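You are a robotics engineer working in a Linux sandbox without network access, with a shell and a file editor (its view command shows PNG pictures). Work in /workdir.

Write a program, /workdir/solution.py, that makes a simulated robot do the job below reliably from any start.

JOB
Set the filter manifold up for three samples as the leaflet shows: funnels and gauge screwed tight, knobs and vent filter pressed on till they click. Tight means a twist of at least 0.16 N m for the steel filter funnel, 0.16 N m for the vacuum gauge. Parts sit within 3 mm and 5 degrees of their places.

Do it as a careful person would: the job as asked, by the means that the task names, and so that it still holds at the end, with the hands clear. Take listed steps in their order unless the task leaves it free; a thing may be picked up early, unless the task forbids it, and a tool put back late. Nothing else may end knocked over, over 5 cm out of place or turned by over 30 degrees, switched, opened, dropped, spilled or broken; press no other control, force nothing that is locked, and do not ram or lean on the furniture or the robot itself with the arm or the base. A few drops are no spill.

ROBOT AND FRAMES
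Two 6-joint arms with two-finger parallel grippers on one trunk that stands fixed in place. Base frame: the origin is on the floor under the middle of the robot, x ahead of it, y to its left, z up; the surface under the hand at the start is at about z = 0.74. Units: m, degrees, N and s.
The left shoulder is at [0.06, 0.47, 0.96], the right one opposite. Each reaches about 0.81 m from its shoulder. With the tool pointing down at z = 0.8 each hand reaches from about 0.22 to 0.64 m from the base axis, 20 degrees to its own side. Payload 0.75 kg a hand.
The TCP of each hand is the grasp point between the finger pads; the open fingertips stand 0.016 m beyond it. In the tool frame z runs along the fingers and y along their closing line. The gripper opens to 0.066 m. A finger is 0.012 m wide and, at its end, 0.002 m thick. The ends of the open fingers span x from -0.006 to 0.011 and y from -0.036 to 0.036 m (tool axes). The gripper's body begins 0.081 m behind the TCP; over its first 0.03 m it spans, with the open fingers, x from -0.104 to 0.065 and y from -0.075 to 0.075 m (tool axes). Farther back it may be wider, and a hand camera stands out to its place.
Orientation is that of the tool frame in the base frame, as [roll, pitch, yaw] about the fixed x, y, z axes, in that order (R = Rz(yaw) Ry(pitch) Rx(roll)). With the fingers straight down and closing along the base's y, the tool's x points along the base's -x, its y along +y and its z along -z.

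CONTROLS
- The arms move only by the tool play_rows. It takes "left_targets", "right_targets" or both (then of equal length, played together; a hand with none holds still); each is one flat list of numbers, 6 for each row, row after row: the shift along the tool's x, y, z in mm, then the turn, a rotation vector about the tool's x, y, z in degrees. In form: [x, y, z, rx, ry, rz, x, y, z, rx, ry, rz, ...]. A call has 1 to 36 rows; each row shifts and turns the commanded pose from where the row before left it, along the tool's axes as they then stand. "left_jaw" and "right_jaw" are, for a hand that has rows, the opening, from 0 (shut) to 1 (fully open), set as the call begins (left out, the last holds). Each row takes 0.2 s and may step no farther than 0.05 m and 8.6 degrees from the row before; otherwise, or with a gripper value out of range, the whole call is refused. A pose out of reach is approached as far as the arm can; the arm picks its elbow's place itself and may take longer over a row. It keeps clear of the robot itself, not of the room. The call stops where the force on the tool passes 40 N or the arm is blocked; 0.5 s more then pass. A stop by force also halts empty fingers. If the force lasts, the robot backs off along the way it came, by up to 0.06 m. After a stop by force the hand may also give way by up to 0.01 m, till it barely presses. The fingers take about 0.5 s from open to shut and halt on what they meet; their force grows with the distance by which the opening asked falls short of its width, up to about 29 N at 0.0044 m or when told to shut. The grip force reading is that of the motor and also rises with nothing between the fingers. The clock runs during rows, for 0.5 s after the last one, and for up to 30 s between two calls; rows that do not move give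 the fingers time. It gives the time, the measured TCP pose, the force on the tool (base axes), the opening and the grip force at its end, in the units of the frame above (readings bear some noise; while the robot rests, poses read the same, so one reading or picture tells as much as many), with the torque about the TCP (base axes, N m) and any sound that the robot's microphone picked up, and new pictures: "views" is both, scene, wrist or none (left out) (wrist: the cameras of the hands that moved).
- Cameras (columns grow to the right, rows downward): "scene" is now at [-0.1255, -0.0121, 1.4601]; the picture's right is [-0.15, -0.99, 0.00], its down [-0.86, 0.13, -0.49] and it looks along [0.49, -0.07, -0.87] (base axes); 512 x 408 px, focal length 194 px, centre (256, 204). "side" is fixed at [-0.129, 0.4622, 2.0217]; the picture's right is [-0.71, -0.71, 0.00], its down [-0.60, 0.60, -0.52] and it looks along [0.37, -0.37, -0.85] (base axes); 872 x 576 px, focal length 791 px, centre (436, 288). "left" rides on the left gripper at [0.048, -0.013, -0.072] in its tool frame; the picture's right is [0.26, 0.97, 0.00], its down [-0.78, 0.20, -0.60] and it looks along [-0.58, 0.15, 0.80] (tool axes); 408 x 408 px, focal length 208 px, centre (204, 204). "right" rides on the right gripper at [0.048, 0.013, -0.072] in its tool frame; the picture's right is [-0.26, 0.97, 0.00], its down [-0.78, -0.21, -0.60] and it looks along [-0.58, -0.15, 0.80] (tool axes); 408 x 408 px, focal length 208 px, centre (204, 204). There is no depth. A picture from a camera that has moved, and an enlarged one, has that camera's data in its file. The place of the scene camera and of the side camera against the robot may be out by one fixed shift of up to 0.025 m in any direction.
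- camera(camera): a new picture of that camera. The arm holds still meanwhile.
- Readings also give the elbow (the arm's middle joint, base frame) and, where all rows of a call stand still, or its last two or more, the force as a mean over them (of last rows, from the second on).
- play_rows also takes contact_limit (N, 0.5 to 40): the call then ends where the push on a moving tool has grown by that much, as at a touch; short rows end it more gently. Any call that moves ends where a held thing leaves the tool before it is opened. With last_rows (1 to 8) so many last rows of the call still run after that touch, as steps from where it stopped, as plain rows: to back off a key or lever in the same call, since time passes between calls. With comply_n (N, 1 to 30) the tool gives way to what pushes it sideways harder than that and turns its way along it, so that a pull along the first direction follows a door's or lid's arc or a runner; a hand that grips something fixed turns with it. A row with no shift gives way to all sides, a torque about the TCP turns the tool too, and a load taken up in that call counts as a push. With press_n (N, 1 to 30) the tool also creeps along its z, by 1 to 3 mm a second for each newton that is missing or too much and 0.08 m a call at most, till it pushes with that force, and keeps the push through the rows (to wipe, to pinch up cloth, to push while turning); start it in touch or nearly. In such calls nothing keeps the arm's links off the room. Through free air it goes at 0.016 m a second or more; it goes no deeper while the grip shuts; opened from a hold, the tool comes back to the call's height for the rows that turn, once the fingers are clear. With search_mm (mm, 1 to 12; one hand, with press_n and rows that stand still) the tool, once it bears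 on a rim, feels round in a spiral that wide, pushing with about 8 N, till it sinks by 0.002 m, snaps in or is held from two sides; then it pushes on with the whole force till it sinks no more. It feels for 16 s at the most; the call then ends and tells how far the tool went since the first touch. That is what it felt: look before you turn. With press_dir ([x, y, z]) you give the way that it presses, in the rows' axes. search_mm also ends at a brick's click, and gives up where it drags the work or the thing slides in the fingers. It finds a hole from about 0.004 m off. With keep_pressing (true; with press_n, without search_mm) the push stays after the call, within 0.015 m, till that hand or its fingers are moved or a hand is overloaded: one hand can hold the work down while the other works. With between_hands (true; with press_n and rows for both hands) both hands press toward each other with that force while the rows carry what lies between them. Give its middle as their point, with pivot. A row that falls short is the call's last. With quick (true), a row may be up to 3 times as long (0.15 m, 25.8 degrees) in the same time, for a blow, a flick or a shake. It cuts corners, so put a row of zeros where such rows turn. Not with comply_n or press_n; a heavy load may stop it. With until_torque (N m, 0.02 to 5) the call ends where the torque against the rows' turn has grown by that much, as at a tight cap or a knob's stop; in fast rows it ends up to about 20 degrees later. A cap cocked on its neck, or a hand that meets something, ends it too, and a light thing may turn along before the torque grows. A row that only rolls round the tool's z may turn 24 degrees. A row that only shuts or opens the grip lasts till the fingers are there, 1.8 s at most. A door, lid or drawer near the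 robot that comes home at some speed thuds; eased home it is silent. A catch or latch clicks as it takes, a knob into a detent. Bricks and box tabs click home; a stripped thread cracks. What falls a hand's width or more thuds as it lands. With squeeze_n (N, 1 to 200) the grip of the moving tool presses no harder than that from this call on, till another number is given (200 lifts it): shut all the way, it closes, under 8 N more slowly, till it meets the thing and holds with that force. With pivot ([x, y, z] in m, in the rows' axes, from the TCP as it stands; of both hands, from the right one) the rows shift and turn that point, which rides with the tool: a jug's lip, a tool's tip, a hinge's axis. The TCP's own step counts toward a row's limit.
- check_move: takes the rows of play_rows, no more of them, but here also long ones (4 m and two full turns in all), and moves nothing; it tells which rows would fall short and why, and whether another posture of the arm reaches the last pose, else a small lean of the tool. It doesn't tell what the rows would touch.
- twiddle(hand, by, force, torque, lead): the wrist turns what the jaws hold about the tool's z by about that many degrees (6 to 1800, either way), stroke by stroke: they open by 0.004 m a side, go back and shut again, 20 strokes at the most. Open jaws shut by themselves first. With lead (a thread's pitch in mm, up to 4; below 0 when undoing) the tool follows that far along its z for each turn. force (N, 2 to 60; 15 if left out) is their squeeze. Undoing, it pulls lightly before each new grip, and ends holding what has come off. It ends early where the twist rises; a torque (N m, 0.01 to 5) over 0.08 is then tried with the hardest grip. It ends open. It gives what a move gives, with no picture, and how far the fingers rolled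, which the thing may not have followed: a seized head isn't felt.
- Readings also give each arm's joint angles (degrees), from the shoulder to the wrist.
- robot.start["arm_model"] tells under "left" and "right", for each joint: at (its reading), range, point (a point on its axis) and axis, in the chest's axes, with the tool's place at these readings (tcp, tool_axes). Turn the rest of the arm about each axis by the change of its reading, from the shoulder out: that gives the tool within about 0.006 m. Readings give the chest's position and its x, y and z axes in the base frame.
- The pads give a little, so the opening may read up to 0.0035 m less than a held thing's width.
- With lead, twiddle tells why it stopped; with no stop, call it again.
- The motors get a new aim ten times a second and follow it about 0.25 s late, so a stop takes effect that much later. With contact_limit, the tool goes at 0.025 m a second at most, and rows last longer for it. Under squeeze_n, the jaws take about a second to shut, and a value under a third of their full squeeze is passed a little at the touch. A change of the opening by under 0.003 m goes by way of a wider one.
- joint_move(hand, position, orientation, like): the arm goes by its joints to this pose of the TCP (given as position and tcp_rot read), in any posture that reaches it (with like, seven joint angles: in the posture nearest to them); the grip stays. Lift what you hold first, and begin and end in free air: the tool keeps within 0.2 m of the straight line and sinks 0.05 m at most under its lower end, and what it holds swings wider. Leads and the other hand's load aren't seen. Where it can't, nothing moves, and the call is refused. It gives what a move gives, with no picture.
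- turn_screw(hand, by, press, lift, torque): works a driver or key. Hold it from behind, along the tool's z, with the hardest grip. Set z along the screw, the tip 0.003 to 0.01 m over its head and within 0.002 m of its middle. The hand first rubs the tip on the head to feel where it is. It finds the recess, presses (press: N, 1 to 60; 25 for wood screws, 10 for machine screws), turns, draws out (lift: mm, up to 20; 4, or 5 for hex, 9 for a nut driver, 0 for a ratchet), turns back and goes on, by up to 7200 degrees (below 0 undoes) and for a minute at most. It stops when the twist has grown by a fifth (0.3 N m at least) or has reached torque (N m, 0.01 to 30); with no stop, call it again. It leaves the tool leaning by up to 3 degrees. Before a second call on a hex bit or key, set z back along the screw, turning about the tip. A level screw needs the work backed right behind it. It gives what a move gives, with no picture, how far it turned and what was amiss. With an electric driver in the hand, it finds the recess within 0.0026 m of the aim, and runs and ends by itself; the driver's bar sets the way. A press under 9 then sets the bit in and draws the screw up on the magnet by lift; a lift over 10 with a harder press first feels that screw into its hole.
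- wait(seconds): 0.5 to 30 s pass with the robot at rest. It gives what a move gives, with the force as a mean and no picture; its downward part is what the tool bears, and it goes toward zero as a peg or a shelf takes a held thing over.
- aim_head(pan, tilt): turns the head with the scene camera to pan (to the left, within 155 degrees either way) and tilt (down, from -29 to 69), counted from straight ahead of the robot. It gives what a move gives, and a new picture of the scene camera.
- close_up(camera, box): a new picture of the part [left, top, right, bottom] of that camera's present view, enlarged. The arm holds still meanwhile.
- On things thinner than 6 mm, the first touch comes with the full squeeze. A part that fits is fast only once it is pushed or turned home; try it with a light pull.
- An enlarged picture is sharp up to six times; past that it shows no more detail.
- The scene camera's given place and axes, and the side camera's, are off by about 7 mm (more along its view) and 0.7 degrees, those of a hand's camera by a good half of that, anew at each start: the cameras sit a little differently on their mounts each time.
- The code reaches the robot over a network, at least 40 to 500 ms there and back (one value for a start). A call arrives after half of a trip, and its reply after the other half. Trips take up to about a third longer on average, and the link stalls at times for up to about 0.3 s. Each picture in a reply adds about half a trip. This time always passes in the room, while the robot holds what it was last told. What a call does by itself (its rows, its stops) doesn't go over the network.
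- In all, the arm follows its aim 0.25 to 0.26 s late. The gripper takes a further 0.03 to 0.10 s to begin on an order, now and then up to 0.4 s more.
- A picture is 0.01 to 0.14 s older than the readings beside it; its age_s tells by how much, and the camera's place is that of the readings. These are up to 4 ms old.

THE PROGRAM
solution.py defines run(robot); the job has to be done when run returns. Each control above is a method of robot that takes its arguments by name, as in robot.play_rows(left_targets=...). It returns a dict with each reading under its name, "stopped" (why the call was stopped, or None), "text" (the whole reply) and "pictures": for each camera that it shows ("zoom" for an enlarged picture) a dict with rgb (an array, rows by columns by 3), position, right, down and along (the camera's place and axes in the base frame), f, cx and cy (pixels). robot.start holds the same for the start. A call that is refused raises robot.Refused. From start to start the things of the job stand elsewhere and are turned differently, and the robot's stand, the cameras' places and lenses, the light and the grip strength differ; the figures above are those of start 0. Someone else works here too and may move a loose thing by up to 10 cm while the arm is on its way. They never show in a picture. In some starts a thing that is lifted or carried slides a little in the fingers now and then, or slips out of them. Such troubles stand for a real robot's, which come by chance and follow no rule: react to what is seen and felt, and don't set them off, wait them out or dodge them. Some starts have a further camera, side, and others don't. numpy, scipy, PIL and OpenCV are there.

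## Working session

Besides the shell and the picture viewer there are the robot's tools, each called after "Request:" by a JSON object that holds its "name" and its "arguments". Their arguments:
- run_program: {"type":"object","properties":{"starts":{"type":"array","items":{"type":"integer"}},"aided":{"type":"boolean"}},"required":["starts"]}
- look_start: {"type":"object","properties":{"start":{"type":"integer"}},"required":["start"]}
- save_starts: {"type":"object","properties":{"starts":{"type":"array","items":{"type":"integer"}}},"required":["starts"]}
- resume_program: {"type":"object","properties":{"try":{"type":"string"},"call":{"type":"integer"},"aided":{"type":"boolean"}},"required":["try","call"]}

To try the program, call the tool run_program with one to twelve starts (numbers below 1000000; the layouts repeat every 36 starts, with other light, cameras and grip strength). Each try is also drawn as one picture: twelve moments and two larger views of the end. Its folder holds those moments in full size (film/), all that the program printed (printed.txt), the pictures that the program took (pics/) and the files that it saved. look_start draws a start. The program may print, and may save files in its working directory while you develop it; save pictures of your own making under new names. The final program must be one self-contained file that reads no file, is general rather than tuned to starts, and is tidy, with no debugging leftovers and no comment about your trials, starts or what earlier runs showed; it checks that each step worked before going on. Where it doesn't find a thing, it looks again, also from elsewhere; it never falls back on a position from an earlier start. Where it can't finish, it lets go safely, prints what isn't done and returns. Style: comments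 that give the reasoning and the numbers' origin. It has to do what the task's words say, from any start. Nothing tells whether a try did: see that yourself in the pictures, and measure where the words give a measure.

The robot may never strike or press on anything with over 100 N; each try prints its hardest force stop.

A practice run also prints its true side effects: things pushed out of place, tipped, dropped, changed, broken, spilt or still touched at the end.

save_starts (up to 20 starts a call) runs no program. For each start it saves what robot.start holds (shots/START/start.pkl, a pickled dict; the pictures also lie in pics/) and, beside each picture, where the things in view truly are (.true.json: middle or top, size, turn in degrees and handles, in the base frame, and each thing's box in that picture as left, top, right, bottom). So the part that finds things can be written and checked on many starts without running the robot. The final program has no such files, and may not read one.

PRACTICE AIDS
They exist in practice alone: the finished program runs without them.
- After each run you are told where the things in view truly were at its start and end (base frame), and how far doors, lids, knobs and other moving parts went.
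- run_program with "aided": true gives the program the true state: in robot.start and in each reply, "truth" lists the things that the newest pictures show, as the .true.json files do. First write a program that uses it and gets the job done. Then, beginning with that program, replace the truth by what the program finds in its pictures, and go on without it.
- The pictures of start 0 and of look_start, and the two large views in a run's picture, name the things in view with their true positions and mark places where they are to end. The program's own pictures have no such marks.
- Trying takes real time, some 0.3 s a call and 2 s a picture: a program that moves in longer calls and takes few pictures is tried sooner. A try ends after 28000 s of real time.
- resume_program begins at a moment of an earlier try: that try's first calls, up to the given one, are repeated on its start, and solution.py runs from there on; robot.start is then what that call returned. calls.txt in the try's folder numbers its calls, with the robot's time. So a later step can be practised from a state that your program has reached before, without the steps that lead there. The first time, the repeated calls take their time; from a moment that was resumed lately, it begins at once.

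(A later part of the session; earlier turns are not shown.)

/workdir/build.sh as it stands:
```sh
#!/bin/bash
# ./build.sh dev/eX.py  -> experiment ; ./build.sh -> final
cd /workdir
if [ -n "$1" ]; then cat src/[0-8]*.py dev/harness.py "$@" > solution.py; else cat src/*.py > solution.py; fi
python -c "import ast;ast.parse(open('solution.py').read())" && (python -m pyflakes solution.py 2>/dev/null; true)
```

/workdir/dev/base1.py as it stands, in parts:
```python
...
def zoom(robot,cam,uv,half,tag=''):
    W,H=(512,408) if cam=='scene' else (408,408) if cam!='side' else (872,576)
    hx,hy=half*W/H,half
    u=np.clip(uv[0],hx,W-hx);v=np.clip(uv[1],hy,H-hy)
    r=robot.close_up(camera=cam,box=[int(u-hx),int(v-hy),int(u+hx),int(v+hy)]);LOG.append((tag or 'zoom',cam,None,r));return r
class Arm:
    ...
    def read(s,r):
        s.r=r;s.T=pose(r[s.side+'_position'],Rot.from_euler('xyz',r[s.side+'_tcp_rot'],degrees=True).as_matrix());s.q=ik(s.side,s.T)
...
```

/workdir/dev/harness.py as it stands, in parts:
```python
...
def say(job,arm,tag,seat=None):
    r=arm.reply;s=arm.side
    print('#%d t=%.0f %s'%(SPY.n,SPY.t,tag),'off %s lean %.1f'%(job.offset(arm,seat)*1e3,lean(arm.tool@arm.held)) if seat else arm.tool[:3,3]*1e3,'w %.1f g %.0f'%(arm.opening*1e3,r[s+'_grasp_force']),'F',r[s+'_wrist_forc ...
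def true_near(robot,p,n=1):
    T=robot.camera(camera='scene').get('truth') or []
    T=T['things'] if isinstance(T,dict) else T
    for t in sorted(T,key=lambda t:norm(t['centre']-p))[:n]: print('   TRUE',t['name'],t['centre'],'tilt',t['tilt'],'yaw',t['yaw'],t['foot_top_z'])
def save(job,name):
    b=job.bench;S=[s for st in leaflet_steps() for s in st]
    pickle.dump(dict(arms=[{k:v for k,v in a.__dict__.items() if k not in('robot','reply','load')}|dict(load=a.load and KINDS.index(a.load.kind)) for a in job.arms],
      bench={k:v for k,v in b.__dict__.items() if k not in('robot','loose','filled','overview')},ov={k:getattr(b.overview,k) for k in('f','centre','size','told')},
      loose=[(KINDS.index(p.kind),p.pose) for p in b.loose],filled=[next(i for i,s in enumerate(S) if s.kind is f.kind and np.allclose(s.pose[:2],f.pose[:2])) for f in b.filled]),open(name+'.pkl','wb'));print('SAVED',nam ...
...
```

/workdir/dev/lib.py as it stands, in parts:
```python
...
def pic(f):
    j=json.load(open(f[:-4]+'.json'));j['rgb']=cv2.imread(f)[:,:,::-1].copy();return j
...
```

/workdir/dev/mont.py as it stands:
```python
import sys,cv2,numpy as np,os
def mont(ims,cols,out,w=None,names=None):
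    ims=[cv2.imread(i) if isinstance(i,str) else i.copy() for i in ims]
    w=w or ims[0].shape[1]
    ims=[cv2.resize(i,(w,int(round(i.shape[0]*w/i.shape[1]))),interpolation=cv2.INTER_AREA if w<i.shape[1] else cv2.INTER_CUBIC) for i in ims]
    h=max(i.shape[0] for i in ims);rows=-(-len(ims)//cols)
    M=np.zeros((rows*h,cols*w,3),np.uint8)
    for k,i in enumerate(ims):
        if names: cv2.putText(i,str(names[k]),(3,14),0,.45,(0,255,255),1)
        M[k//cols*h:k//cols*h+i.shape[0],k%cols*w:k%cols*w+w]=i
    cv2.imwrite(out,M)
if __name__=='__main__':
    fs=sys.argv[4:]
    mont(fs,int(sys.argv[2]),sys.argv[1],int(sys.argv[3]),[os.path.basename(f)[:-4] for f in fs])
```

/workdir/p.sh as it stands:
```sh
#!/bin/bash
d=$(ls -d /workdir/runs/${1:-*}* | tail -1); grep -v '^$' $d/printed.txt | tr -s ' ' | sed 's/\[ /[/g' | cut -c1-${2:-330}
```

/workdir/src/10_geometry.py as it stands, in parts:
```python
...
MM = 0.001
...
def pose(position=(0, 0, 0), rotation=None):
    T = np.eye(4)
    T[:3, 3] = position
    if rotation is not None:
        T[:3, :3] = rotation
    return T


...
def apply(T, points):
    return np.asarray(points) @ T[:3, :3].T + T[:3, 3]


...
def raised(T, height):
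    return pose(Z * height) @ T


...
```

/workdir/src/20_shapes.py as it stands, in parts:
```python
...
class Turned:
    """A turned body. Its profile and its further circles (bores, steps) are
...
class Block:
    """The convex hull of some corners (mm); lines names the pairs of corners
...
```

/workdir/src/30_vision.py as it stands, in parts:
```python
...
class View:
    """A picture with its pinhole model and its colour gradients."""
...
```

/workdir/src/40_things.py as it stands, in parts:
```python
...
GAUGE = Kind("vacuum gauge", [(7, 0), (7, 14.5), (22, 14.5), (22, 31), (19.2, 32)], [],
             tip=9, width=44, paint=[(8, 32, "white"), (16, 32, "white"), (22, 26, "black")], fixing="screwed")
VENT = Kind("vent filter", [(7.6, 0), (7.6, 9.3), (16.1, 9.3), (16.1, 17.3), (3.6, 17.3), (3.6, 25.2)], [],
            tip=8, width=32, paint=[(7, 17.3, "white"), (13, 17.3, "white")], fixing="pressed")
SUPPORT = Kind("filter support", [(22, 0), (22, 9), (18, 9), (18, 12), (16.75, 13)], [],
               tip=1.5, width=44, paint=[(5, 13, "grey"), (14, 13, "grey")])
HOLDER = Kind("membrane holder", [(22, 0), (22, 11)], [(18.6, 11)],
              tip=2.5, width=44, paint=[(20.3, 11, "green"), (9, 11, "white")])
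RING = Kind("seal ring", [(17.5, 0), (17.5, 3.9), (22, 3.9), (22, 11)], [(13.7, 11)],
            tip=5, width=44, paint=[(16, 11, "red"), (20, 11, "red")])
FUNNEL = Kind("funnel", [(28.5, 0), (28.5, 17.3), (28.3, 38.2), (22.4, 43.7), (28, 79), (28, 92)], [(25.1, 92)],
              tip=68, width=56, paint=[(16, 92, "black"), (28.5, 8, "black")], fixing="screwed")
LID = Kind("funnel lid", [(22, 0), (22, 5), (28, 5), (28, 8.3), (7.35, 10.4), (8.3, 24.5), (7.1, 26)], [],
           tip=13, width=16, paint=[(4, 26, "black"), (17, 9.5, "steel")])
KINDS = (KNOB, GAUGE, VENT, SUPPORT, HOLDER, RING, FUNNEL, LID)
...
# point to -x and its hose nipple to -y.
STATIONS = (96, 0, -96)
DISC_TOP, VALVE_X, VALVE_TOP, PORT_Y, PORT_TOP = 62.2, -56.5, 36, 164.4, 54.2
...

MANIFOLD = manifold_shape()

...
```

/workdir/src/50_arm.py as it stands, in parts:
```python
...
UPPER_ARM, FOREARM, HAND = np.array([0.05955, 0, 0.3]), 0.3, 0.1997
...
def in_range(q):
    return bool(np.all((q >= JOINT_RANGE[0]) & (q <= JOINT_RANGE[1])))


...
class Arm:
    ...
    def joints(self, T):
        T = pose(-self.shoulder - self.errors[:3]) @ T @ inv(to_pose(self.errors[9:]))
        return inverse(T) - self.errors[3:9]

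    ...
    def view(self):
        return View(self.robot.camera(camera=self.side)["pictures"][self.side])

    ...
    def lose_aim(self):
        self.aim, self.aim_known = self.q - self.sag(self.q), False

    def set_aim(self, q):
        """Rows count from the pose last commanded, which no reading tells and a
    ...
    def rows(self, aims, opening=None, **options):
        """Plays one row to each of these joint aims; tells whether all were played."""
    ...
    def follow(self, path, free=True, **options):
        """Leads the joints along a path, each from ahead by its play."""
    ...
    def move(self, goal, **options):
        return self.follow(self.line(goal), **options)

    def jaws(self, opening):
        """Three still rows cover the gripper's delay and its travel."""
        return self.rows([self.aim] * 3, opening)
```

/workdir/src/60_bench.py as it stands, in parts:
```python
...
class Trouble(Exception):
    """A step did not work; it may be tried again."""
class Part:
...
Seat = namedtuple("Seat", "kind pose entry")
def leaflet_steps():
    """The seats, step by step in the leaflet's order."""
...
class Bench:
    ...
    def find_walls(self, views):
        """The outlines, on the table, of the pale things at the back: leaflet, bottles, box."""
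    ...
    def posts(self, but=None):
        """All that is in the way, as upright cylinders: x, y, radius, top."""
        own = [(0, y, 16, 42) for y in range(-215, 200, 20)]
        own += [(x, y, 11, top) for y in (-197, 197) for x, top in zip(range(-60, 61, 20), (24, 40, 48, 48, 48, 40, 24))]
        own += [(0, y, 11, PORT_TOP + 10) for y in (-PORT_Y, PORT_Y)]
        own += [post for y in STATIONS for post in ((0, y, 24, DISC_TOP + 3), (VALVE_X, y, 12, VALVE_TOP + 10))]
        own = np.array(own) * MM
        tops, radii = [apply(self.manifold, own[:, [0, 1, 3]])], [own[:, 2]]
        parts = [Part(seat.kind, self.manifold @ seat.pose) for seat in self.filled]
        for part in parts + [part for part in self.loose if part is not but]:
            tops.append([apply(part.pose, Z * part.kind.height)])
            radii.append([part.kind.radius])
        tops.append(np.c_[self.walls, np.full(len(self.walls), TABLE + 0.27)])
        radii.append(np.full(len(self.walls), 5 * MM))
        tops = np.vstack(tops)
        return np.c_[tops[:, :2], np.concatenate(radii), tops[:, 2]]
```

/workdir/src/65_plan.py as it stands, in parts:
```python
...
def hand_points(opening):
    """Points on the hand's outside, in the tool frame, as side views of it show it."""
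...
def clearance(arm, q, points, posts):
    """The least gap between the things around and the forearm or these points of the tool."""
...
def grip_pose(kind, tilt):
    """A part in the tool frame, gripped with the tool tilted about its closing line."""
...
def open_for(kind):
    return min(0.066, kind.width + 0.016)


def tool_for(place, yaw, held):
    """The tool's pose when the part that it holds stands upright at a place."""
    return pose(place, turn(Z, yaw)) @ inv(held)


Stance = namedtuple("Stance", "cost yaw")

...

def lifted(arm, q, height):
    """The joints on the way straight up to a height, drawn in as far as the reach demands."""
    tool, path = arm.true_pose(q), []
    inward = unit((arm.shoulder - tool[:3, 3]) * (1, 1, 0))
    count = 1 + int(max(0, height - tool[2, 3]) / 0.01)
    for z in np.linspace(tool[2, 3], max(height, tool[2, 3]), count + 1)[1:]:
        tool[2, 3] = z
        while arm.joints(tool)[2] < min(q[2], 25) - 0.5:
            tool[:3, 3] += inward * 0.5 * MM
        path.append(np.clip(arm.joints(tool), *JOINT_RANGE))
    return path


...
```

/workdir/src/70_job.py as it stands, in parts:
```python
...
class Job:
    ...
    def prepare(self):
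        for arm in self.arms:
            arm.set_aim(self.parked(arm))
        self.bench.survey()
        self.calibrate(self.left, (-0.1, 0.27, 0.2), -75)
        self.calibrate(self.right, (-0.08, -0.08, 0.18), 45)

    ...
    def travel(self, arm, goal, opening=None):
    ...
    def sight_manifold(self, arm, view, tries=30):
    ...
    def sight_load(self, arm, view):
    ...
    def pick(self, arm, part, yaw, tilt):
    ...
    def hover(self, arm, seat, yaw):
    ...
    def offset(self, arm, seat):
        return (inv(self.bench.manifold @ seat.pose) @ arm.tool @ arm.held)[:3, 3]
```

```bash
cd /workdir && python - <<'E'
import re
s=open('src/40_things.py').read()
a=s.index('STATIONS = ');b=s.index('MANIFOLD = ')
s=s[:a]+'''STATIONS = (95, 0, -95)
DISC_TOP, VALVE_X, VALVE_TOP, PORT_Y, PORT_TOP = 66, -56, 40, 162.7, 58


def manifold_shape():
    shape = [Turned([(15, -187), (15, 187)], at=(0, 0, 30.4), axis=Y, ends=False)]
    for y in STATIONS:
        disc = [(23.8, -14.2), (23.8, 0), (7, 0)]
        shape += [Turned(disc + [(7, 4.1), (6, 5.1)], disc + [(3.8, 5.1)], (0, y, DISC_TOP), ends=False),
                  Turned([(11.3, -23), (11.3, 0), (4, 0), (4, 8.6)], at=(VALVE_X, y, VALVE_TOP)),
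                  Turned([(5.6, VALVE_X), (5.6, 0)], at=(0, y, 30.4), axis=X, ends=False)]
    foot = [(-68, 4.3), (-68, 15.4), (-22.2, 51.5), (22.2, 51.5), (68, 15.4), (68, 4.3)]
    lines = [(k + i, k + (i + 1) % 6) for k in (0, 6) for i in range(6)] + [(i, i + 6) for i in range(6)]
    for side, peg in ((1, 9.2), (-1, 6.4)):
        shape += [Turned([(10.1, -27.5), (10.1, 0), (3.9, 0), (3.9, peg)], at=(0, side * PORT_Y, PORT_TOP)),
                  Block([(x, side * y, z) for y in (186.8, 202.4) for x, z in foot], lines)]
    return shape


'''+s[b:]
open('src/40_things.py','w').write(s)
s=open('src/60_bench.py').read()
s=s.replace("own = [(0, y, 16, 42) for","own = [(0, y, 16, 46) for").replace("(-197, 197)","(-195, 195)").replace("(24, 40, 48, 48, 48, 40, 24)","(28, 44, 52, 52, 52, 44, 28)")
open('src/60_bench.py','w').write(s)
E
cat > dev/t17.py <<'E'
from lib import *
S=pickle.load(open('surv.pkl','rb'))
class R: pass
R.start=pickle.load(open(f'../shots/0/start.pkl','rb'))
for s,d in S.items():
    job=Job(R);b=job.bench;b.manifold=d['M'];b.camera=d['cam'];b.loose=[Part(KINDS[k],T) for k,T,_ in d['parts']]
    for a in job.arms: a.errors[:2]=d['off']
    M=b.manifold[:2,3]-d['off']
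    print(s,'M',M.round(3),' '.join('%s:%s'%(k.name.split()[-1][:4],','.join('%d/%d'%tuple(100*norm(p.pose[:2,3]-d['off']-a.shoulder[:2]) for a in job.arms) for p in b.loose if p.kind is k)) for k in KINDS))
E
cd dev && python t17.py
```

```text
1 M [ 0.439 -0.201] knob:99/34,114/50,116/37 gaug:76/33 filt:85/27 supp:67/35,66/77,41/62 hold:34/70,69/67,27/79 ring:115/42,107/31,117/28 funn:33/87,43/80,57/47 lid:101/21,106/48,131/58
4 M [ 0.388 -0.253] knob:108/47,69/35 gaug:70/67 filt:87/23 supp:39/72,23/81,49/58 hold:55/46,49/69,32/79 ring:111/37,115/46,79/24 funn:59/71,41/87,64/83 lid:118/35,107/29,126/36
5 M [ 0.489 -0.252] knob:97/28,92/31,116/34 gaug:80/31 filt:90/57 supp:35/82,47/69,57/52 hold:65/44,77/69,53/85 ring:120/42,100/55,118/56 funn:62/64,72/87,56/73 lid:105/32,130/54,135/68
6 M [ 0.388 -0.252] knob:116/29,121/29,104/18 gaug:84/22 filt:86/54 supp:43/65,38/62,50/57 hold:30/73,51/67,62/70 ring:126/57,125/37,112/49 funn:64/37,71/65,46/80 lid:99/44,105/30,118/35
8 M [ 0.439 -0.253] knob:87/26,102/22,126/43 gaug:74/35 filt:93/56 supp:53/50,53/83,54/74 hold:42/60,39/81,64/73 ring:127/38,93/23,114/45 funn:67/86,77/68,45/65 lid:114/33,124/63,135/54
9 M [ 0.439 -0.252] knob:120/36,119/30,106/22 gaug:85/25 filt:93/21 supp:42/68,73/66,39/64 hold:75/30,53/84,67/78 ring:121/41,103/31,127/64 funn:52/59,44/83,55/72 lid:92/53,111/45,130/48
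10 M [ 0.438 -0.252] knob:111/32,108/45,116/28 gaug:72/36 filt:111/37 supp:51/51,29/84,38/73 hold:59/45,60/63,71/73 ring:96/23,121/56,93/52 funn:46/63,78/64,54/69 lid:102/50,132/44,124/50
11 M [ 0.488 -0.252] knob:124/51,129/51,122/39 gaug:80/32 filt:89/61 supp:50/60,61/48,41/71 hold:55/74,76/69,66/88 ring:112/49,95/26,103/28 funn:46/78,60/62,67/73 lid:114/39,101/56,131/48
12 M [ 0.489 -0.152] knob:97/58,107/56,87/24 gaug:55/54 filt:98/32 supp:63/46,40/74,46/68 hold:33/91,82/68,52/80 ring:114/40,70/40,90/58 funn:56/72,61/92,62/80 lid:94/25,104/48,123/53
13 M [ 0.388 -0.252] knob:120/48,105/43,96/17 gaug:60/42 filt:115/30 supp:56/71,44/56,39/83 hold:42/73,36/67,68/32 ring:133/48,122/44,95/45 funn:61/79,68/71,48/89 lid:121/36,111/36,134/55
0 M [ 0.438 -0.201] knob:88/28,123/45,105/24 gaug:61/43 filt:75/29 supp:53/74,33/71,45/60 hold:36/86,52/64,66/90 ring:95/24,110/43,123/40 funn:65/74,55/94,77/62 lid:104/34,109/54,121/54
2 M [ 0.439 -0.252] knob:82/30,132/54,95/27 gaug:73/34 filt:87/25 supp:51/51,65/43,44/63 hold:39/77,82/57,68/75 ring:103/26,124/38,107/36 funn:56/65,50/77,75/67 lid:97/51,113/32,117/54
3 M [ 0.438 -0.201] knob:106/43,107/25,127/44 gaug:83/26 filt:70/37 supp:62/41,36/77,53/62 hold:46/60,31/85,54/79 ring:91/23,117/51,99/22 funn:46/87,65/72,79/60 lid:110/32,101/50,115/63
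```

```bash
cd /workdir && python - <<'E'
s=open('src/65_plan.py').read()
a=s.index('Stance = namedtuple');b=s.index('def lifted')
s=s[:a]+'''# A tilted tool reaches farther. Below zero, the camera is on its upper side.
TILTS = (0, 12, 22, 30, 37, 48, 60, -22, -33)
Grip = namedtuple("Grip", "cost arm tilt yaw")


def cheapest(options):
    return min(options, key=lambda option: option[0], default=None)


def grips(arms, kind, place, posts, rise, tilts=TILTS):
    """All ways in which a hand can come down from so high on a part at this place."""
    points = hand_points(open_for(kind))
    posts = posts[norm(posts[:, :2] - place[:2], axis=1) > 5 * MM]
    found = []
    for arm, tilt in product(arms, tilts):
        held = grip_pose(kind, tilt)
        for yaw in range(-180, 180, 15):
            tool = tool_for(place, yaw, held)
            q = arm.joints(tool)
            if in_range(q) and in_range(high := arm.joints(raised(tool, rise))):
                gap = clearance(arm, q, points, posts)
                if gap > 3 * MM:
                    # A nearly straight elbow leaves no reach for corrections.
                    stretch = max(0, 36 - min(q[2], high[2])) / 7
                    cost = 0.04 / min(gap, 0.025) + stretch + (q[5] / 150) ** 4 + (tilt / 22) ** 2
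                    found.append(Grip(cost, arm, tilt, yaw))
    return found


def transfers(takes, puts):
    """(cost, take, put) for each arm and tilt that can do both."""
    found = []
    for way in {g[1:3] for g in takes} & {g[1:3] for g in puts}:
        take, put = [cheapest(g for g in some if g[1:3] == way) for some in (takes, puts)]
        found.append((take.cost + put.cost, take, put))
    return found


'''+s[b:]
open('src/65_plan.py','w').write(s)
s=open('src/70_job.py').read()
s+='''
    def takes(self, part):
        return grips(self.arms, part.kind, part.pose[:3, 3], self.bench.posts(but=part), 0.04)

    def relay(self, part, takes, puts):
        """The best free spot of the table by way of which the part gets to its
        seat, as (cost, take, put, spot)."""
        bench, kind = self.bench, part.kind
        posts = bench.posts(but=part)
        spots = apply(bench.manifold, list(product(np.arange(-0.2, 0.16, 0.01), np.arange(-0.45, 0.45, 0.01), [0])))
        room = (cdist(spots[:, :2], posts[:, :2]) - posts[:, 2]).min(1) - kind.radius
        reach = [norm(spots[:, :2] - arm.shoulder[:2], axis=1) for arm in (cheapest(takes).arm, cheapest(puts).arm)]
        worth = np.minimum(room, 0.05) - np.maximum(reach[1] - 0.54, 0) - 0.1 * abs(reach[0] - 0.5)
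        worth -= np.maximum(reach[0] - 0.56 - HAND * np.sin(np.radians(abs(cheapest(takes).tilt))), 0) / 2
        worth[room < 0.015] = -np.inf
        found = []
        while len(found) < 3 and np.isfinite(worth.max()):
            spot = spots[worth.argmax()]
            worth[norm(spots - spot, axis=1) < 0.06] = -np.inf
            there = grips(self.arms, kind, spot, posts, 0.04)
            first, second = cheapest(transfers(takes, there)), cheapest(transfers(there, puts))
            if first and second:
                found.append((first[0] + second[0], *first[1:], spot))
        return cheapest(found)

    def plan(self, seat):
        """Which part to take, and how: (cost, take, put, spot, part). With a
        spot, it is to be put down there for the other hand or a better grip."""
        bench, kind = self.bench, seat.kind
        puts = grips(self.arms, kind, apply(bench.manifold, seat.pose[:3, 3]), bench.posts(), seat.entry + 0.02)
        puts = [g._replace(cost=g.cost + (g.tilt / (12 if kind.fixing == "screwed" else 20)) ** 2) for g in puts]
        found = []
        for part in bench.loose:
            if part.kind is kind and puts and (takes := self.takes(part)):
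                found += [(*way, None, part) for way in transfers(takes, puts)]
                if not found or cheapest(found)[0] > cheapest(takes).cost + cheapest(puts).cost + 3.2:
                    if way := self.relay(part, takes, puts):
                        found.append((*way, part))
        if not found:
            raise Trouble(f"no {kind.name} is in sight and in reach")
        return cheapest(found)

    def put_down(self, arm, spot, yaw):
        part = arm.load
        self.travel(arm, arm.joints(tool_for(spot + Z * 0.012, yaw, arm.held)))
        self.sight_load(arm, arm.view())
        arm.move(tool_for(spot - Z * 0.002, yaw, arm.held), free=False)
        self.let_go(arm)
        part.pose = pose(spot)
        self.bench.loose.append(part)

    def let_go(self, arm):
        kind = arm.load.kind
        arm.jaws(open_for(kind))
        arm.load = None
        arm.follow(lifted(arm, arm.q, arm.tool[2, 3] + kind.height - kind.tip + 0.015), free=False)

    def fetch(self, seat):
        for _ in range(3):
            _, take, put, spot, part = self.plan(seat)
            self.pick(take.arm, part, take.yaw, take.tilt)
            if spot is None:
                return put
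            self.put_down(take.arm, spot, put.yaw)
        raise Trouble(f"the {seat.kind.name} does not get within reach")
'''
open('src/70_job.py','w').write(s)
E
cat > dev/t18.py <<'E'
from lib import *
S=pickle.load(open('surv.pkl','rb'))
class R: pass
R.start=pickle.load(open(f'../shots/0/start.pkl','rb'))
for s,d in S.items():
    if len(sys.argv)>1 and str(s) not in sys.argv[1:]: continue
    job=Job(R);b=job.bench;b.manifold=d['M'];b.camera=d['cam'];b.loose=[Part(KINDS[k],T) for k,T,_ in d['parts']]
    b.walls=b.find_walls([View(pic(f)) for f in sorted(glob.glob(d['dir']+'/pics/*zoom.png'))[3:6]])
    for a in job.arms: a.errors[:2]=d['off']
    t=time.time();o=[]
    for step in leaflet_steps():
        o.append('| '+step[0].kind.name.split()[-1][:4])
        for seat in step:
            try:
                w=''
                for _ in range(3):
                    c,take,put,spot,part=job.plan(seat)
                    w+='%s%d'%(take.arm.side[0].upper(),take.tilt)+('(%d)'%c if c>12 else '')
                    if spot is None: b.loose.remove(part);b.filled.append(seat);break
                    part.pose=pose(spot)
                o.append(w)
            except Trouble as e: o.append('FAIL')
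    print(s,'%ds'%(time.time()-t),' '.join(o),flush=True)
E
cd dev && (python t18.py 0 1 2 3 4 5 6 > /tmp/a.txt 2>&1 & python t18.py 8 9 10 11 12 13 > /tmp/b.txt 2>&1; wait; cat /tmp/a.txt /tmp/b.txt)
```

```text
1 23s | knob R0 R0 R12 | gaug R0 R0 | supp R0 R12 L22R0 | hold L0R0 L12R0 R-33(16) | ring R0 R0 R0 | funn R0 L0R0 L0R0 | lid R0 R0 R0
4 24s | knob R0 R-22 FAIL | gaug R30R0 R0 | supp R0 L0R0 L0R0 | hold R0 L0R0 L12R0 | ring R0 R0 R12 | funn L0R0 L12R0 L22R0 | lid R0 R0 R0
5 20s | knob R0 R0 R0 | gaug R0 R0 | supp R0 L0R0 L0R0 | hold R0 L0R0 R30(20) | ring R0 R0 R0 | funn L0R0 L12R0 L48(16)R0 | lid R0 R0 R30
6 23s | knob R0 R-22 R-22 | gaug R0 R0 | supp R0 R12 R22 | hold L0R0 L0R0 L-22R0 | ring R0 R0 R0 | funn R0 L0R0 R22 | lid R0 R0 R0
0 23s | knob R0 R0 R0 | gaug R0 R0 | supp R12 L0R0 L0R0 | hold L0R0 L0R0 L22R0 | ring R0 R0 R0 | funn R12 L0R0 L22R0 | lid R0 R0 R0
2 14s | knob R0 R0 R0 | gaug R0 R0 | supp R0 R0 R12 | hold R0 L0R0 L30R0 | ring R0 R0 R0 | funn L0R0 L0R0 R30R0 | lid R0 R0 R0
3 15s | knob R0 R0 R0 | gaug R0 R0 | supp R0 L0R0 L12R0 | hold R12 L0R0 L0R0 | ring R0 R0 R0 | funn R12 L0R0 L22R0 | lid R0 R0 R12
8 22s | knob R0 R0 R0 | gaug R0 R-22 | supp R0 L0R0 L0R0 | hold R12 L0R0 L22R0 | ring R0 R0 R0 | funn L0R0 L30R0 R30R0 | lid R0 R0 R-33
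9 18s | knob R0 R0 R0 | gaug R0 R0 | supp L0R0 L12R0 R22 | hold R0 L12R0 L-22(12)R0 | ring R0 R0 R22 | funn R0 L0R0 L0R0 | lid R0 R0 R0
10 17s | knob R0 R0 R0 | gaug R0 R0 | supp R0 L0R0 L0R0 | hold R0 R12 L48(20)R0 | ring R0 R0 R0 | funn R12 L0R0 R30R0 | lid R0 R0 R0
11 18s | knob R0 R0 R0 | gaug R0 R22 | supp R0 R12 L12R0 | hold L22R0 L12R0 R37(23)R0 | ring R0 R0 R0 | funn R12 L0R0 L30R0 | lid R0 R0 R0
12 19s | knob R0 R0 R0 | gaug L12 R0 | supp R12 L0R0 L0R0 | hold L0R12 L12R0 R30 | ring R12 R0 R0 | funn L0R12 L12R0 L12R0 | lid R12 R0 R0
13 24s | knob R0 R0 R-22 | gaug R0 R0 | supp R0 L12R0 L12R0 | hold R0 L0R0 L0R0 | ring R0 R0 R22 | funn L0R0 L12R0 L30R0 | lid R0 R0 R0
```

```bash
cd /workdir && cat > dev/e5.py <<'E'
def mk(kind,y,z,e): return Seat(kind,pose(np.array([0,y,z])*MM),e*MM)
def experiment(robot):
    job=Job(robot);job.prepare();b=job.bench
    top=DISC_TOP
    for kind in (VENT,GAUGE,SUPPORT,HOLDER,RING,FUNNEL,LID):
        seat={VENT:mk(VENT,-PORT_Y,PORT_TOP,8),GAUGE:mk(GAUGE,PORT_Y,PORT_TOP,10.5),SUPPORT:mk(SUPPORT,0,DISC_TOP,6),FUNNEL:mk(FUNNEL,0,DISC_TOP,top-DISC_TOP+1)}.get(kind,mk(kind,0,top-3,4))
        put=job.fetch(seat);a=put.arm;yaw=put.yaw;print('==',kind.name,put.tilt,yaw,'seat z',seat.pose[2,3]*1e3,'M',b.manifold[:2,3]*1e3)
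        job.hover(a,seat,yaw);say(job,a,'hover',seat)
        tr=lambda: kind in(VENT,GAUGE) or true_near(robot,(a.tool@a.held)[:3,3]+Z*kind.height/2)
        tr();save(job,kind.name.split()[-1])
        P=apply(b.manifold,seat.pose[:3,3])
        a.move(tool_for(P,yaw,a.held),free=False);say(job,a,'in',seat)
        for F in (4,9):
            a.rows([a.aim]*10,press_n=F);say(job,a,'press %d'%F,seat)
        z=job.offset(a,seat)[2];tr();a.view()
        if kind.fixing=='screwed':
            total=0
            while total<1100:
                if a.q[5]>130:
                    a.lose_aim();a.set_aim(a.aim);a.jaws(open_for(kind))
                    a.follow([a.joints(tool_for(P+Z*z,yaw+k,a.held)) for k in range(0,181,5)]);yaw+=180
                    a.view();a.jaws(0);say(job,a,'regrip',seat);tr()
                ok=a.follow([a.joints(tool_for(P+Z*(z-.004),yaw-k,a.held)) for k in range(0,31,5)],free=False);yaw-=30;total+=30
                z=job.offset(a,seat)[2];say(job,a,'turn %d q5 %.0f'%(total,a.q[5]),seat)
                if abs(a.reply[a.side+'_ft_torque'][2])>.3 or not ok: break
            tr();a.view()
        a.lose_aim();a.set_aim(a.aim);job.let_go(a)
        seat=seat._replace(pose=raised(seat.pose,z));b.filled.append(seat);job.sight_manifold(a,a.view())
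        if kind not in(VENT,GAUGE): top=(seat.pose[2,3]+kind.height)/MM;true_near(robot,P+Z*kind.height/2)
E
./build.sh dev/e5.py
```

```text
(no output)
```

Request:
{"name": "run_program", "arguments": {"starts": [3], "aided": true}}

```text
start 3: the program ran to its end; ended at 634 s after 287 calls; force stops 0; side effects: none; picture: runs/012_start3/film.png
truly, at the start (base frame, m): steel filter support middle [0.286, -0.119, 0.746], turned -68.0 degrees; green membrane holder middle [0.515, 0.178, 0.745], turned -1.0 degrees; red seal ring middle [0.291, -0.419, 0.745], turned 135.0 degrees; funnel lid middle [0.367, -0.594, 0.753], turned -17.0 degrees; steel filter support middle [0.35, 0.246, 0.746], turned 77.0 degrees; green membrane holder middle [0.312, 0.075, 0.745], turned -122.0 degrees; red seal ring middle [0.562, -0.593, 0.745], turned -139.0 degrees; funnel lid middle [0.562, -0.414, 0.753], turned 170.0 degrees; steel filter support middle [0.395, 0.056, 0.746], turned 20.0 degrees; green membrane holder middle [0.337, 0.333, 0.745], turned 71.0 degrees; red seal ring middle [0.281, -0.505, 0.745], turned 9.0 degrees; funnel lid middle [0.69, -0.496, 0.753], turned 65.0 degrees; steel filter funnel middle [0.567, -0.142, 0.786], turned -47.0 degrees; yellow valve knob middle [0.499, -0.499, 0.749], turned -128.0 degrees; steel filter funnel middle [0.567, 0.053, 0.786], turned -129.0 degrees; yellow valve knob middle [0.402, -0.758, 0.749], turned 103.0 degrees
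truly, at the end (base frame, m): steel filter support middle [0.435, -0.2, 0.813], turned -83.0 degrees; green membrane holder middle [0.515, 0.178, 0.745], turned -1.0 degrees; red seal ring middle [0.291, -0.419, 0.745], turned 135.0 degrees; funnel lid middle [0.367, -0.594, 0.753], turned -17.0 degrees; steel filter support middle [0.35, 0.246, 0.746], turned 77.0 degrees; green membrane holder middle [0.436, -0.199, 0.821], turned -48.0 degrees; red seal ring middle [0.436, -0.199, 0.828], turned -94.0 degrees; funnel lid middle [0.435, -0.2, 0.897], turned -160.0 degrees; steel filter support middle [0.395, 0.056, 0.746], turned 20.0 degrees; green membrane holder middle [0.337, 0.333, 0.745], turned 71.0 degrees; red seal ring middle [0.281, -0.505, 0.745], turned 9.0 degrees; funnel lid middle [0.69, -0.496, 0.753], turned 65.0 degrees; steel filter funnel middle [0.435, -0.2, 0.844], turned -92.0 degrees; yellow valve knob middle [0.499, -0.499, 0.749], turned -128.0 degrees; steel filter funnel middle [0.567, 0.053, 0.786], turned -129.0 degrees; yellow valve knob middle [0.402, -0.758, 0.749], turned 103.0 degrees
```

```bash
cd /workdir && ./p.sh 012 200 | grep -v 'sight_manifold\|find_camera' | sed 's/ e \[.*//' | awk '/turn/{n++; if(n%3) next} {print}'
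```

```text
 #16 fit sight_part filter sh 0.79 n 77 sur 1.4 [-0.1 0.5 2.2 -0. -0.1 0. ]
 #18 fit sight_part filter sh 0.91 n 119 sur 0.4 [-0.1 -0.2 0.2 0.1 -0. -0. ]
== vent filter 0 90 seat z 58.0 M [442.28 -212.25]
 #22 fit sight_load filter sh 0.82 n 93 sur 0.2 [0. 0.1 0.2 -0. 0.4 -0. ]
 #24 fit sight_load filter sh 0.86 n 98 sur 0.2 [0. -0.1 -0. -0.1 -0. 0. ]
#25 t=75 hover off [-0.11 0.02 9.81] lean 0.3 w 30.8 g 23 F [-1.0, 1.0, 1.1] M [-0.04, 0.0, 0.0]
SAVED filter at call 25
 #26 t=77 play_rows: None heard: snap
#26 t=77 in off [0.21 -0.06 2.23] lean 0.1 w 30.8 g 23 F [-0.7, 1.1, 7.2] M [-0.09, 0.03, -0.06]
#27 t=79 press 4 off [0.09 -0.02 2.2 ] lean 0.0 w 30.8 g 23 F [-1.4, 0.7, 4.8] M [-0.1, -0.01, -0.05]
#28 t=82 press 9 off [0.2 -0.02 2.2 ] lean 0.0 w 30.8 g 23 F [-3.1, 1.0, 8.0] M [-0.07, -0.06, 0.04]
 #35 fit sight_part gauge sh 0.88 n 134 sur 1.8 [0.3 -0.5 -2.2 0.1 -0.3 0. ]
 #37 fit sight_part gauge sh 0.88 n 183 sur 1.0 [0.6 -0. -0.4 0.1 -0.2 0. ]
== vacuum gauge 0 90 seat z 58.0 M [442.26 -212.36]
 #41 fit sight_load gauge sh 0.79 n 165 sur 0.8 [0.7 -0. 0.5 0.5 -0.5 0. ]
 #43 fit sight_load gauge sh 0.82 n 170 sur 0.2 [0.1 0.1 -0. 0.1 -0.1 0. ]
#44 t=108 hover off [1.33 -0.21 13.04] lean 0.0 w 42.3 g 23 F [-3.4, -4.0, -0.4] M [0.03, -0.01, 0.04]
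SAVED gauge at call 44
#45 t=110 in off [0.38 1.29 2.79] lean 0.2 w 42.3 g 23 F [1.5, 0.4, 8.9] M [-0.09, 0.09, 0.08]
#46 t=113 press 4 off [0.18 1.29 2.89] lean 0.2 w 42.3 g 23 F [1.9, 1.8, 3.9] M [-0.01, -0.02, -0.01]
#47 t=115 press 9 off [0.32 1.34 2.77] lean 0.4 w 42.3 g 23 F [2.6, 1.5, 9.4] M [-0.15, 0.33, 0.09]
#51 t=126 turn 90 q5 46 off [0.37 1.38 1.66] lean 0.5 w 42.3 g 22 F [-3.0, -2.5, 6.1] M [-0.37, -0.13, 0.12]
#54 t=136 turn 180 q5 136 off [0.5 1.86 1.08] lean 0.6 w 42.3 g 23 F [2.0, 3.3, -2.1] M [0.02, 0.02, 0.06]
#60 t=150 regrip off [0.25 -0.89 0.46] lean 0.1 w 42.3 g 22 F [2.9, 1.3, -1.4] M [0.1, 0.01, -0.04]
#63 t=160 turn 270 q5 45 off [-1.52 1.15 -0.35] lean 0.2 w 42.3 g 22 F [-1.4, -1.4, 7.2] M [-0.25, 0.02, 0.06]
#66 t=170 turn 360 q5 135 off [0.69 3.52 -0.28] lean 0.7 w 42.3 g 23 F [1.7, 4.5, 0.7] M [0.01, -0.34, 0.1]
#72 t=184 regrip off [-0.09 -0.95 0.26] lean 0.0 w 42.3 g 23 F [2.4, 1.9, -0.3] M [-0.03, -0.11, -0.06]
#75 t=194 turn 450 q5 46 off [-2.06 1.47 -0.34] lean 0.1 w 42.3 g 23 F [-1.3, -0.8, 10.5] M [-0.23, 0.18, 0.06]
#78 t=204 turn 540 q5 135 off [-0.08 3.81 -0.62] lean 0.8 w 42.3 g 23 F [2.0, 3.9, -0.2] M [0.02, 0.08, 0.1]
#84 t=218 regrip off [-0.58 -1.83 -0.69] lean 0.4 w 42.3 g 23 F [0.4, 0.4, -0.3] M [0.0, -0.07, -0.05]
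#87 t=228 turn 630 q5 46 off [-3.24 1.58 -1.16] lean 0.5 w 42.3 g 22 F [-8.5, -7.3, 4.4] M [0.27, -0.02, 0.09]
#90 t=239 turn 720 q5 135 off [-0.3 4.65 -1.24] lean 0.9 w 42.3 g 23 F [3.2, 5.1, -0.4] M [0.04, 0.08, 0.04]
#96 t=252 regrip off [-0.33 0.45 -1.98] lean 0.2 w 42.3 g 23 F [1.4, 1.5, -0.1] M [-0.07, 0.01, -0.08]
#99 t=263 turn 810 q5 46 off [-1.22 1.42 -2.74] lean 0.2 w 42.3 g 23 F [-4.3, -3.9, 7.3] M [-0.09, 0.08, 0.08]
#102 t=273 turn 900 q5 135 off [-0.15 2.65 -2.7 ] lean 0.5 w 42.3 g 23 F [2.3, 3.1, 0.1] M [-0.06, 0.02, 0.08]
#108 t=286 regrip off [-0.09 -0.58 -2.63] lean 0.1 w 42.3 g 23 F [2.4, 3.1, 0.5] M [-0.02, 0.15, 0.0]
#111 t=297 turn 990 q5 46 off [-2.01 1.52 -3.04] lean 0.2 w 42.3 g 24 F [-4.0, -3.9, 6.7] M [-0.1, 0.08, 0.07]
#114 t=307 turn 1080 q5 135 off [-0.25 3.68 -3.4 ] lean 0.8 w 42.3 g 23 F [4.3, 5.2, -1.0] M [-0.06, 0.26, 0.37]
 #121 fit sight_part support sh 0.77 n 188 sur 1.0 [0.8 -2.1 -1. -0. -0.1 0. ]
 #123 fit sight_part support sh 0.76 n 235 sur 0.4 [0.4 0.4 -0.1 -0.1 0. 0. ]
== filter support 0 30 seat z 66.0 M [442.24 -212.31]
 #129 fit sight_load support sh 0.66 n 200 sur 0.3 [-0.2 0. -0.2 -0.1 -0.3 -0. ]
 #131 fit sight_load support sh 0.72 n 218 sur 0.2 [-0.1 -0. 0.1 -0.2 0.3 0. ]
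#132 t=340 hover off [-1.32 -1.58 7.94] lean 0.6 w 42.7 g 23 F [-0.9, -0.3, 0.2] M [-0.02, 0.0, -0.04]
 TRUE steel filter support [0.434, -0.201, 0.82] tilt 1 yaw -84.0 [0.813, 0.827]
SAVED support at call 133
#134 t=342 in off [0.43 -0.07 0.34] lean 0.2 w 42.7 g 22 F [-0.7, -0.2, 5.1] M [-0.09, 0.03, -0.05]
#135 t=345 press 4 off [0.33 0.03 0.34] lean 0.2 w 42.7 g 22 F [-1.3, -0.6, 5.3] M [-0.12, 0.0, -0.03]
#136 t=348 press 9 off [0.54 0.15 -0.08] lean 0.2 w 42.7 g 23 F [-2.4, -2.0, 11.5] M [-0.14, 0.03, -0.03]
 TRUE steel filter support [0.435, -0.2, 0.812] tilt 0 yaw -84.0 [0.806, 0.819]
 TRUE steel filter support [0.435, -0.2, 0.813] tilt 0 yaw -83.0 [0.806, 0.819]
 #145 fit sight_part holder sh 0.80 n 139 sur 1.3 [1.3 0.9 -1.6 -0. -0. -0. ]
 #147 fit sight_part holder sh 0.85 n 182 sur 0.3 [-0.1 -0.3 -0. -0.1 -0.1 -0. ]
== membrane holder 0 30 seat z 75.92409214619138 M [442.15 -212.32]
 #152 fit sight_load holder sh 0.77 n 152 sur 0.4 [-0.3 0.1 0.5 -0.1 0.6 -0. ]
 #154 fit sight_load holder sh 0.79 n 157 sur 0.3 [-0.1 0. 0.1 0.3 -0.1 0. ]
#155 t=377 hover off [-0.51 -0.35 6.67] lean 0.3 w 42.7 g 23 F [-0.5, -0.2, 1.1] M [-0.05, 0.0, 0.02]
 TRUE green membrane holder [0.435, -0.2, 0.827] tilt 0 yaw -47.0 [0.821, 0.833]
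SAVED holder at call 156
#157 t=379 in off [0.15 0.17 0.73] lean 0.2 w 42.7 g 23 F [0.2, 0.2, 1.0] M [0.0, 0.06, 0.02]
#158 t=381 press 4 off [0.3 0.48 -0.17] lean 0.1 w 42.7 g 23 F [-0.8, -1.1, 2.6] M [0.01, -0.09, 0.0]
#159 t=384 press 9 off [0.5 0.58 -0.37] lean 0.1 w 42.7 g 23 F [-2.1, -1.6, 7.6] M [-0.13, -0.09, 0.02]
 TRUE green membrane holder [0.436, -0.199, 0.821] tilt 0 yaw -47.0 [0.815, 0.826]
 TRUE green membrane holder [0.436, -0.199, 0.821] tilt 0 yaw -47.0 [0.815, 0.826]
 #168 fit sight_part ring sh 0.94 n 142 sur 0.7 [-0.2 2.3 0.3 0. -0.1 0. ]
 #170 fit sight_part ring sh 0.93 n 171 sur 0.2 [-0.2 -0.3 0.1 0. -0. -0. ]
== seal ring 0 30 seat z 83.55763255920353 M [442.14 -212.29]
 #175 fit sight_load ring sh 0.88 n 147 sur 0.7 [-0.1 0.2 -0.5 0.6 -0.2 -0. ]
 #177 fit sight_load ring sh 0.92 n 154 sur 0.2 [-0.1 0.1 0.1 0.1 -0.1 -0. ]
#178 t=414 hover off [-0.98 -0.5 5.41] lean 0.2 w 42.7 g 23 F [-1.4, -0.2, 0.5] M [0.02, -0.02, 0.03]
 TRUE red seal ring [0.434, -0.2, 0.834] tilt 1 yaw -94.0 [0.828, 0.84]
SAVED ring at call 179
#180 t=416 in off [-0.94 -0.1 -0.58] lean 0.4 w 42.7 g 23 F [-1.5, -0.3, 1.6] M [-0.01, 0.04, 0.04]
#181 t=418 press 4 off [0.5 0.77 -1.05] lean 0.0 w 42.7 g 23 F [-0.3, 0.1, 6.6] M [0.05, 0.03, 0.04]
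#182 t=421 press 9 off [1.57 1.27 -1.18] lean 0.3 w 42.7 g 23 F [-1.1, -0.2, 10.0] M [0.03, 0.09, 0.03]
 TRUE red seal ring [0.436, -0.198, 0.828] tilt 0 yaw -94.0 [0.822, 0.833]
 TRUE red seal ring [0.436, -0.199, 0.828] tilt 0 yaw -94.0 [0.822, 0.833]
 #191 fit sight_part funnel sh 0.65 n 184 sur 0.7 [0.5 -0.8 0.7 -0. -0.1 0. ]
 #193 fit sight_part funnel sh 0.64 n 229 sur 0.5 [0.2 -0. 0.1 0.1 -0. 0. ]
== funnel 12 30 seat z 66.0 M [442.06 -212.23]
 #197 fit sight_load funnel sh 0.62 n 230 sur 1.0 [-0.8 0.5 -0.1 0.1 0.4 0. ]
 #199 fit sight_load funnel sh 0.59 n 216 sur 0.1 [-0. 0. 0. -0. 0. -0.]
#200 t=448 hover off [-0.63 -0.51 30.19] lean 0.3 w 55.3 g 23 F [-2.0, -1.6, -1.4] M [-0.02, 0.06, 0.03]
 TRUE steel filter funnel [0.435, -0.2, 0.882] tilt 0 yaw -93.0 [0.836, 0.928]
SAVED funnel at call 201
#202 t=451 in off [0.66 0.18 0.8 ] lean 0.1 w 55.3 g 23 F [0.0, 1.3, 0.2] M [-0.03, 0.0, -0.01]
#203 t=453 press 4 off [-0.51 0.26 -1.52] lean 0.2 w 54.9 g 22 F [-1.4, 0.7, 0.8] M [0.05, -0.09, -0.01]
#204 t=456 press 9 off [0.51 0.76 -1.94] lean 0.1 w 54.9 g 22 F [-5.2, -2.0, 6.7] M [0.08, -0.01, -0.02]
 TRUE steel filter funnel [0.435, -0.2, 0.85] tilt 0 yaw -95.0 [0.804, 0.896]
#209 t=467 turn 90 q5 102 off [1.81 -0.3 -4.7 ] lean 0.3 w 54.2 g 21 F [-8.3, -6.6, 8.5] M [0.12, -0.13, 0.12]
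#217 t=487 regrip off [0.85 1.39 -4.45] lean 0.2 w 54.2 g 23 F [-3.9, -0.7, -0.4] M [0.11, -0.14, 0.02]
 TRUE steel filter funnel [0.435, -0.2, 0.849] tilt 0 yaw 112.0 [0.803, 0.895]
#219 t=491 turn 180 q5 4 off [1.47 1.58 -4.66] lean 0.6 w 54.2 g 22 F [-2.2, -3.1, 0.2] M [-0.08, -0.23, 0.08]
#222 t=501 turn 270 q5 102 off [1.23 0.24 -5.92] lean 0.5 w 54.2 g 23 F [-4.8, -2.5, 4.1] M [0.14, -0.2, 0.09]
#230 t=522 regrip off [-0.27 0.08 -6.78] lean 0.2 w 54.2 g 23 F [-3.1, -2.5, 2.6] M [-0.26, -0.08, -0.02]
 TRUE steel filter funnel [0.435, -0.2, 0.847] tilt 0 yaw -68.0 [0.801, 0.893]
#232 t=525 turn 360 q5 4 off [-0.05 0.76 -7.04] lean 0.3 w 54.2 g 23 F [-3.7, -2.9, -0.2] M [0.3, 0.01, 0.04]
#235 t=536 turn 450 q5 102 off [0.61 1.67 -8.34] lean 0.6 w 54.2 g 23 F [-1.6, -1.1, 6.3] M [-0.31, 0.43, 0.05]
#243 t=556 regrip off [-0.27 0.44 -8.9 ] lean 0.3 w 54.2 g 23 F [-2.7, 0.0, 0.5] M [0.12, -0.13, -0.09]
 TRUE steel filter funnel [0.435, -0.2, 0.846] tilt 0 yaw 112.0 [0.8, 0.892]
#245 t=559 turn 540 q5 4 off [0.35 0.82 -9.25] lean 0.4 w 54.2 g 23 F [-4.5, -4.1, 2.3] M [0.3, -0.02, 0.09]
#248 t=570 turn 630 q5 102 off [0.71 1.58 -10.43] lean 0.5 w 54.2 g 23 F [-2.2, -1.2, 4.5] M [-0.22, 0.26, 0.09]
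#256 t=590 regrip off [-0.1 0.21 -11.06] lean 0.0 w 54.2 g 23 F [-3.4, -0.3, 0.3] M [0.03, -0.21, -0.11]
 TRUE steel filter funnel [0.435, -0.2, 0.844] tilt 0 yaw -68.0 [0.798, 0.89]
#258 t=594 turn 720 q5 3 off [2.29 1.28 -11.51] lean 0.8 w 54.9 g 23 F [-0.9, -1.3, -0.4] M [0.3, 0.01, 0.65]
 TRUE steel filter funnel [0.435, -0.2, 0.844] tilt 0 yaw -93.0 [0.798, 0.89]
 TRUE steel filter funnel [0.435, -0.2, 0.844] tilt 0 yaw -92.0 [0.798, 0.89]
 #267 fit sight_part lid sh 0.90 n 160 sur 0.8 [-0.3 0.3 0.4 0.2 -0. -0. ]
 #269 fit sight_part lid sh 0.82 n 165 sur 0.8 [-0. 0.2 -0.3 0.1 -0.1 0. ]
== funnel lid 0 30 seat z 143.49037984117373 M [442.03 -212.22]
 #273 fit sight_load lid sh 0.73 n 133 sur 0.3 [0.2 0.1 0.2 0.2 -0.4 -0. ]
 #275 fit sight_load lid sh 0.74 n 135 sur 0.1 [-0. -0. 0. -0.1 0. 0. ]
#276 t=621 hover off [0.41 -0.03 6.8 ] lean 0.1 w 15.0 g 23 F [0.9, -1.1, 1.4] M [0.0, 0.04, 0.04]
 TRUE funnel lid [0.435, -0.2, 0.904] tilt 1 yaw -160.0 [0.891, 0.917]
SAVED lid at call 277
#278 t=623 in off [0.08 -0.06 0.49] lean 0.1 w 15.0 g 22 F [0.6, -0.1, 0.3] M [-0.01, 0.05, 0.0]
#279 t=625 press 4 off [-0.29 -0.43 -0.1 ] lean 0.1 w 15.0 g 24 F [0.4, 0.5, 3.7] M [0.04, 0.03, -0.06]
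#280 t=628 press 9 off [-0.02 -0.36 -0.21] lean 0.1 w 15.0 g 23 F [-1.2, -2.4, 8.1] M [-0.04, 0.01, -0.02]
 TRUE funnel lid [0.435, -0.2, 0.897] tilt 0 yaw -160.0 [0.884, 0.91]
 TRUE funnel lid [0.435, -0.2, 0.897] tilt 0 yaw -160.0 [0.884, 0.91]
real 729 cpu 43 robot 633.1 calls 287
```

```bash
cd /workdir && ./p.sh 012 200 | grep -E '^#(11[2-4]|25[78]) '; cat > dev/e6.py <<'E'
def experiment(robot):
    job=Job(robot);a=job.right
    a.set_aim(a.aim);say(job,a,'start')
    e5=np.eye(6)[5]
    ok=a.follow([a.q+e5*k for k in range(0,120,5)],free=False,until_torque=.2);say(job,a,'until q5 %.1f'%a.q[5])
    a.set_aim(a.aim);say(job,a,'relax q5 %.1f'%a.q[5])
    for k in (1,1,1,1,2,2,3,4,6,8,8,8):
        a.rows([a.aim+e5*k]*3);say(job,a,'more q5 %.1f'%a.q[5])
    true_near(robot,a.tool[:3,3]-Z*.03)
    a.lose_aim();a.set_aim(a.aim)
    for k in (1,1,2,2,3,4,6,8):
        a.rows([a.aim-e5*k]*3);say(job,a,'back q5 %.1f'%a.q[5])
    true_near(robot,a.tool[:3,3]-Z*.03)
E
./build.sh dev/e6.py
```

```text
#112 t=300 turn 1020 q5 75 off [-1.89 2.29 -3.09] lean 0.1 w 42.3 g 23 F [1.0, 1.2, -0.2] M [-0.07, 0.07, 0.12] e [0.46 2. 0.02 0. 0.52 -0.58]
#113 t=304 turn 1050 q5 105 off [-1.26 3.07 -3.28] lean 0.7 w 42.3 g 23 F [0.2, 2.5, 0.0] M [0.09, 0.04, 0.09] e [0.43 1.65 0.73 0.11 -0.39 -0.53]
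#114 t=307 turn 1080 q5 135 off [-0.25 3.68 -3.4 ] lean 0.8 w 42.3 g 23 F [4.3, 5.2, -1.0] M [-0.06, 0.26, 0.37] e [0.44 1.8 0.42 -0.01 -0.39 -1.06]
#258 t=594 turn 720 q5 3 off [2.29 1.28 -11.51] lean 0.8 w 54.9 g 23 F [-0.9, -1.3, -0.4] M [0.3, 0.01, 0.65] e [-0.05 0.51 0.78 -0.52 -0.01 -1.18]
```

Request:
{"name": "resume_program", "arguments": {"try": "012_start3", "call": 110, "aided": true}}

```text
start 3: the program ran to its end; ended at 331 s after 26 calls; force stops 0; side effects: mf gauge is still touched; picture: runs/013_start3/film.png
truly, at the start (base frame, m): steel filter support middle [0.286, -0.119, 0.746], turned -68.0 degrees; green membrane holder middle [0.515, 0.178, 0.745], turned -1.0 degrees; red seal ring middle [0.291, -0.419, 0.745], turned 135.0 degrees; funnel lid middle [0.367, -0.594, 0.753], turned -17.0 degrees; steel filter support middle [0.35, 0.246, 0.746], turned 77.0 degrees; green membrane holder middle [0.312, 0.075, 0.745], turned -122.0 degrees; red seal ring middle [0.562, -0.593, 0.745], turned -139.0 degrees; funnel lid middle [0.562, -0.414, 0.753], turned 170.0 degrees; steel filter support middle [0.395, 0.056, 0.746], turned 20.0 degrees; green membrane holder middle [0.337, 0.333, 0.745], turned 71.0 degrees; red seal ring middle [0.281, -0.505, 0.745], turned 9.0 degrees; funnel lid middle [0.69, -0.496, 0.753], turned 65.0 degrees; steel filter funnel middle [0.567, -0.142, 0.786], turned -47.0 degrees; yellow valve knob middle [0.499, -0.499, 0.749], turned -128.0 degrees; steel filter funnel middle [0.567, 0.053, 0.786], turned -129.0 degrees; yellow valve knob middle [0.402, -0.758, 0.749], turned 103.0 degrees
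truly, at the end (base frame, m): steel filter support middle [0.286, -0.119, 0.746], turned -68.0 degrees; green membrane holder middle [0.515, 0.178, 0.745], turned -1.0 degrees; red seal ring middle [0.291, -0.419, 0.745], turned 135.0 degrees; funnel lid middle [0.367, -0.594, 0.753], turned -17.0 degrees; steel filter support middle [0.35, 0.246, 0.746], turned 77.0 degrees; green membrane holder middle [0.312, 0.075, 0.745], turned -122.0 degrees; red seal ring middle [0.562, -0.593, 0.745], turned -139.0 degrees; funnel lid middle [0.562, -0.414, 0.753], turned 170.0 degrees; steel filter support middle [0.395, 0.056, 0.746], turned 20.0 degrees; green membrane holder middle [0.337, 0.333, 0.745], turned 71.0 degrees; red seal ring middle [0.281, -0.505, 0.745], turned 9.0 degrees; funnel lid middle [0.69, -0.496, 0.753], turned 65.0 degrees; steel filter funnel middle [0.567, -0.142, 0.786], turned -47.0 degrees; yellow valve knob middle [0.499, -0.499, 0.749], turned -128.0 degrees; steel filter funnel middle [0.567, 0.053, 0.786], turned -129.0 degrees; yellow valve knob middle [0.402, -0.758, 0.749], turned 103.0 degrees
```

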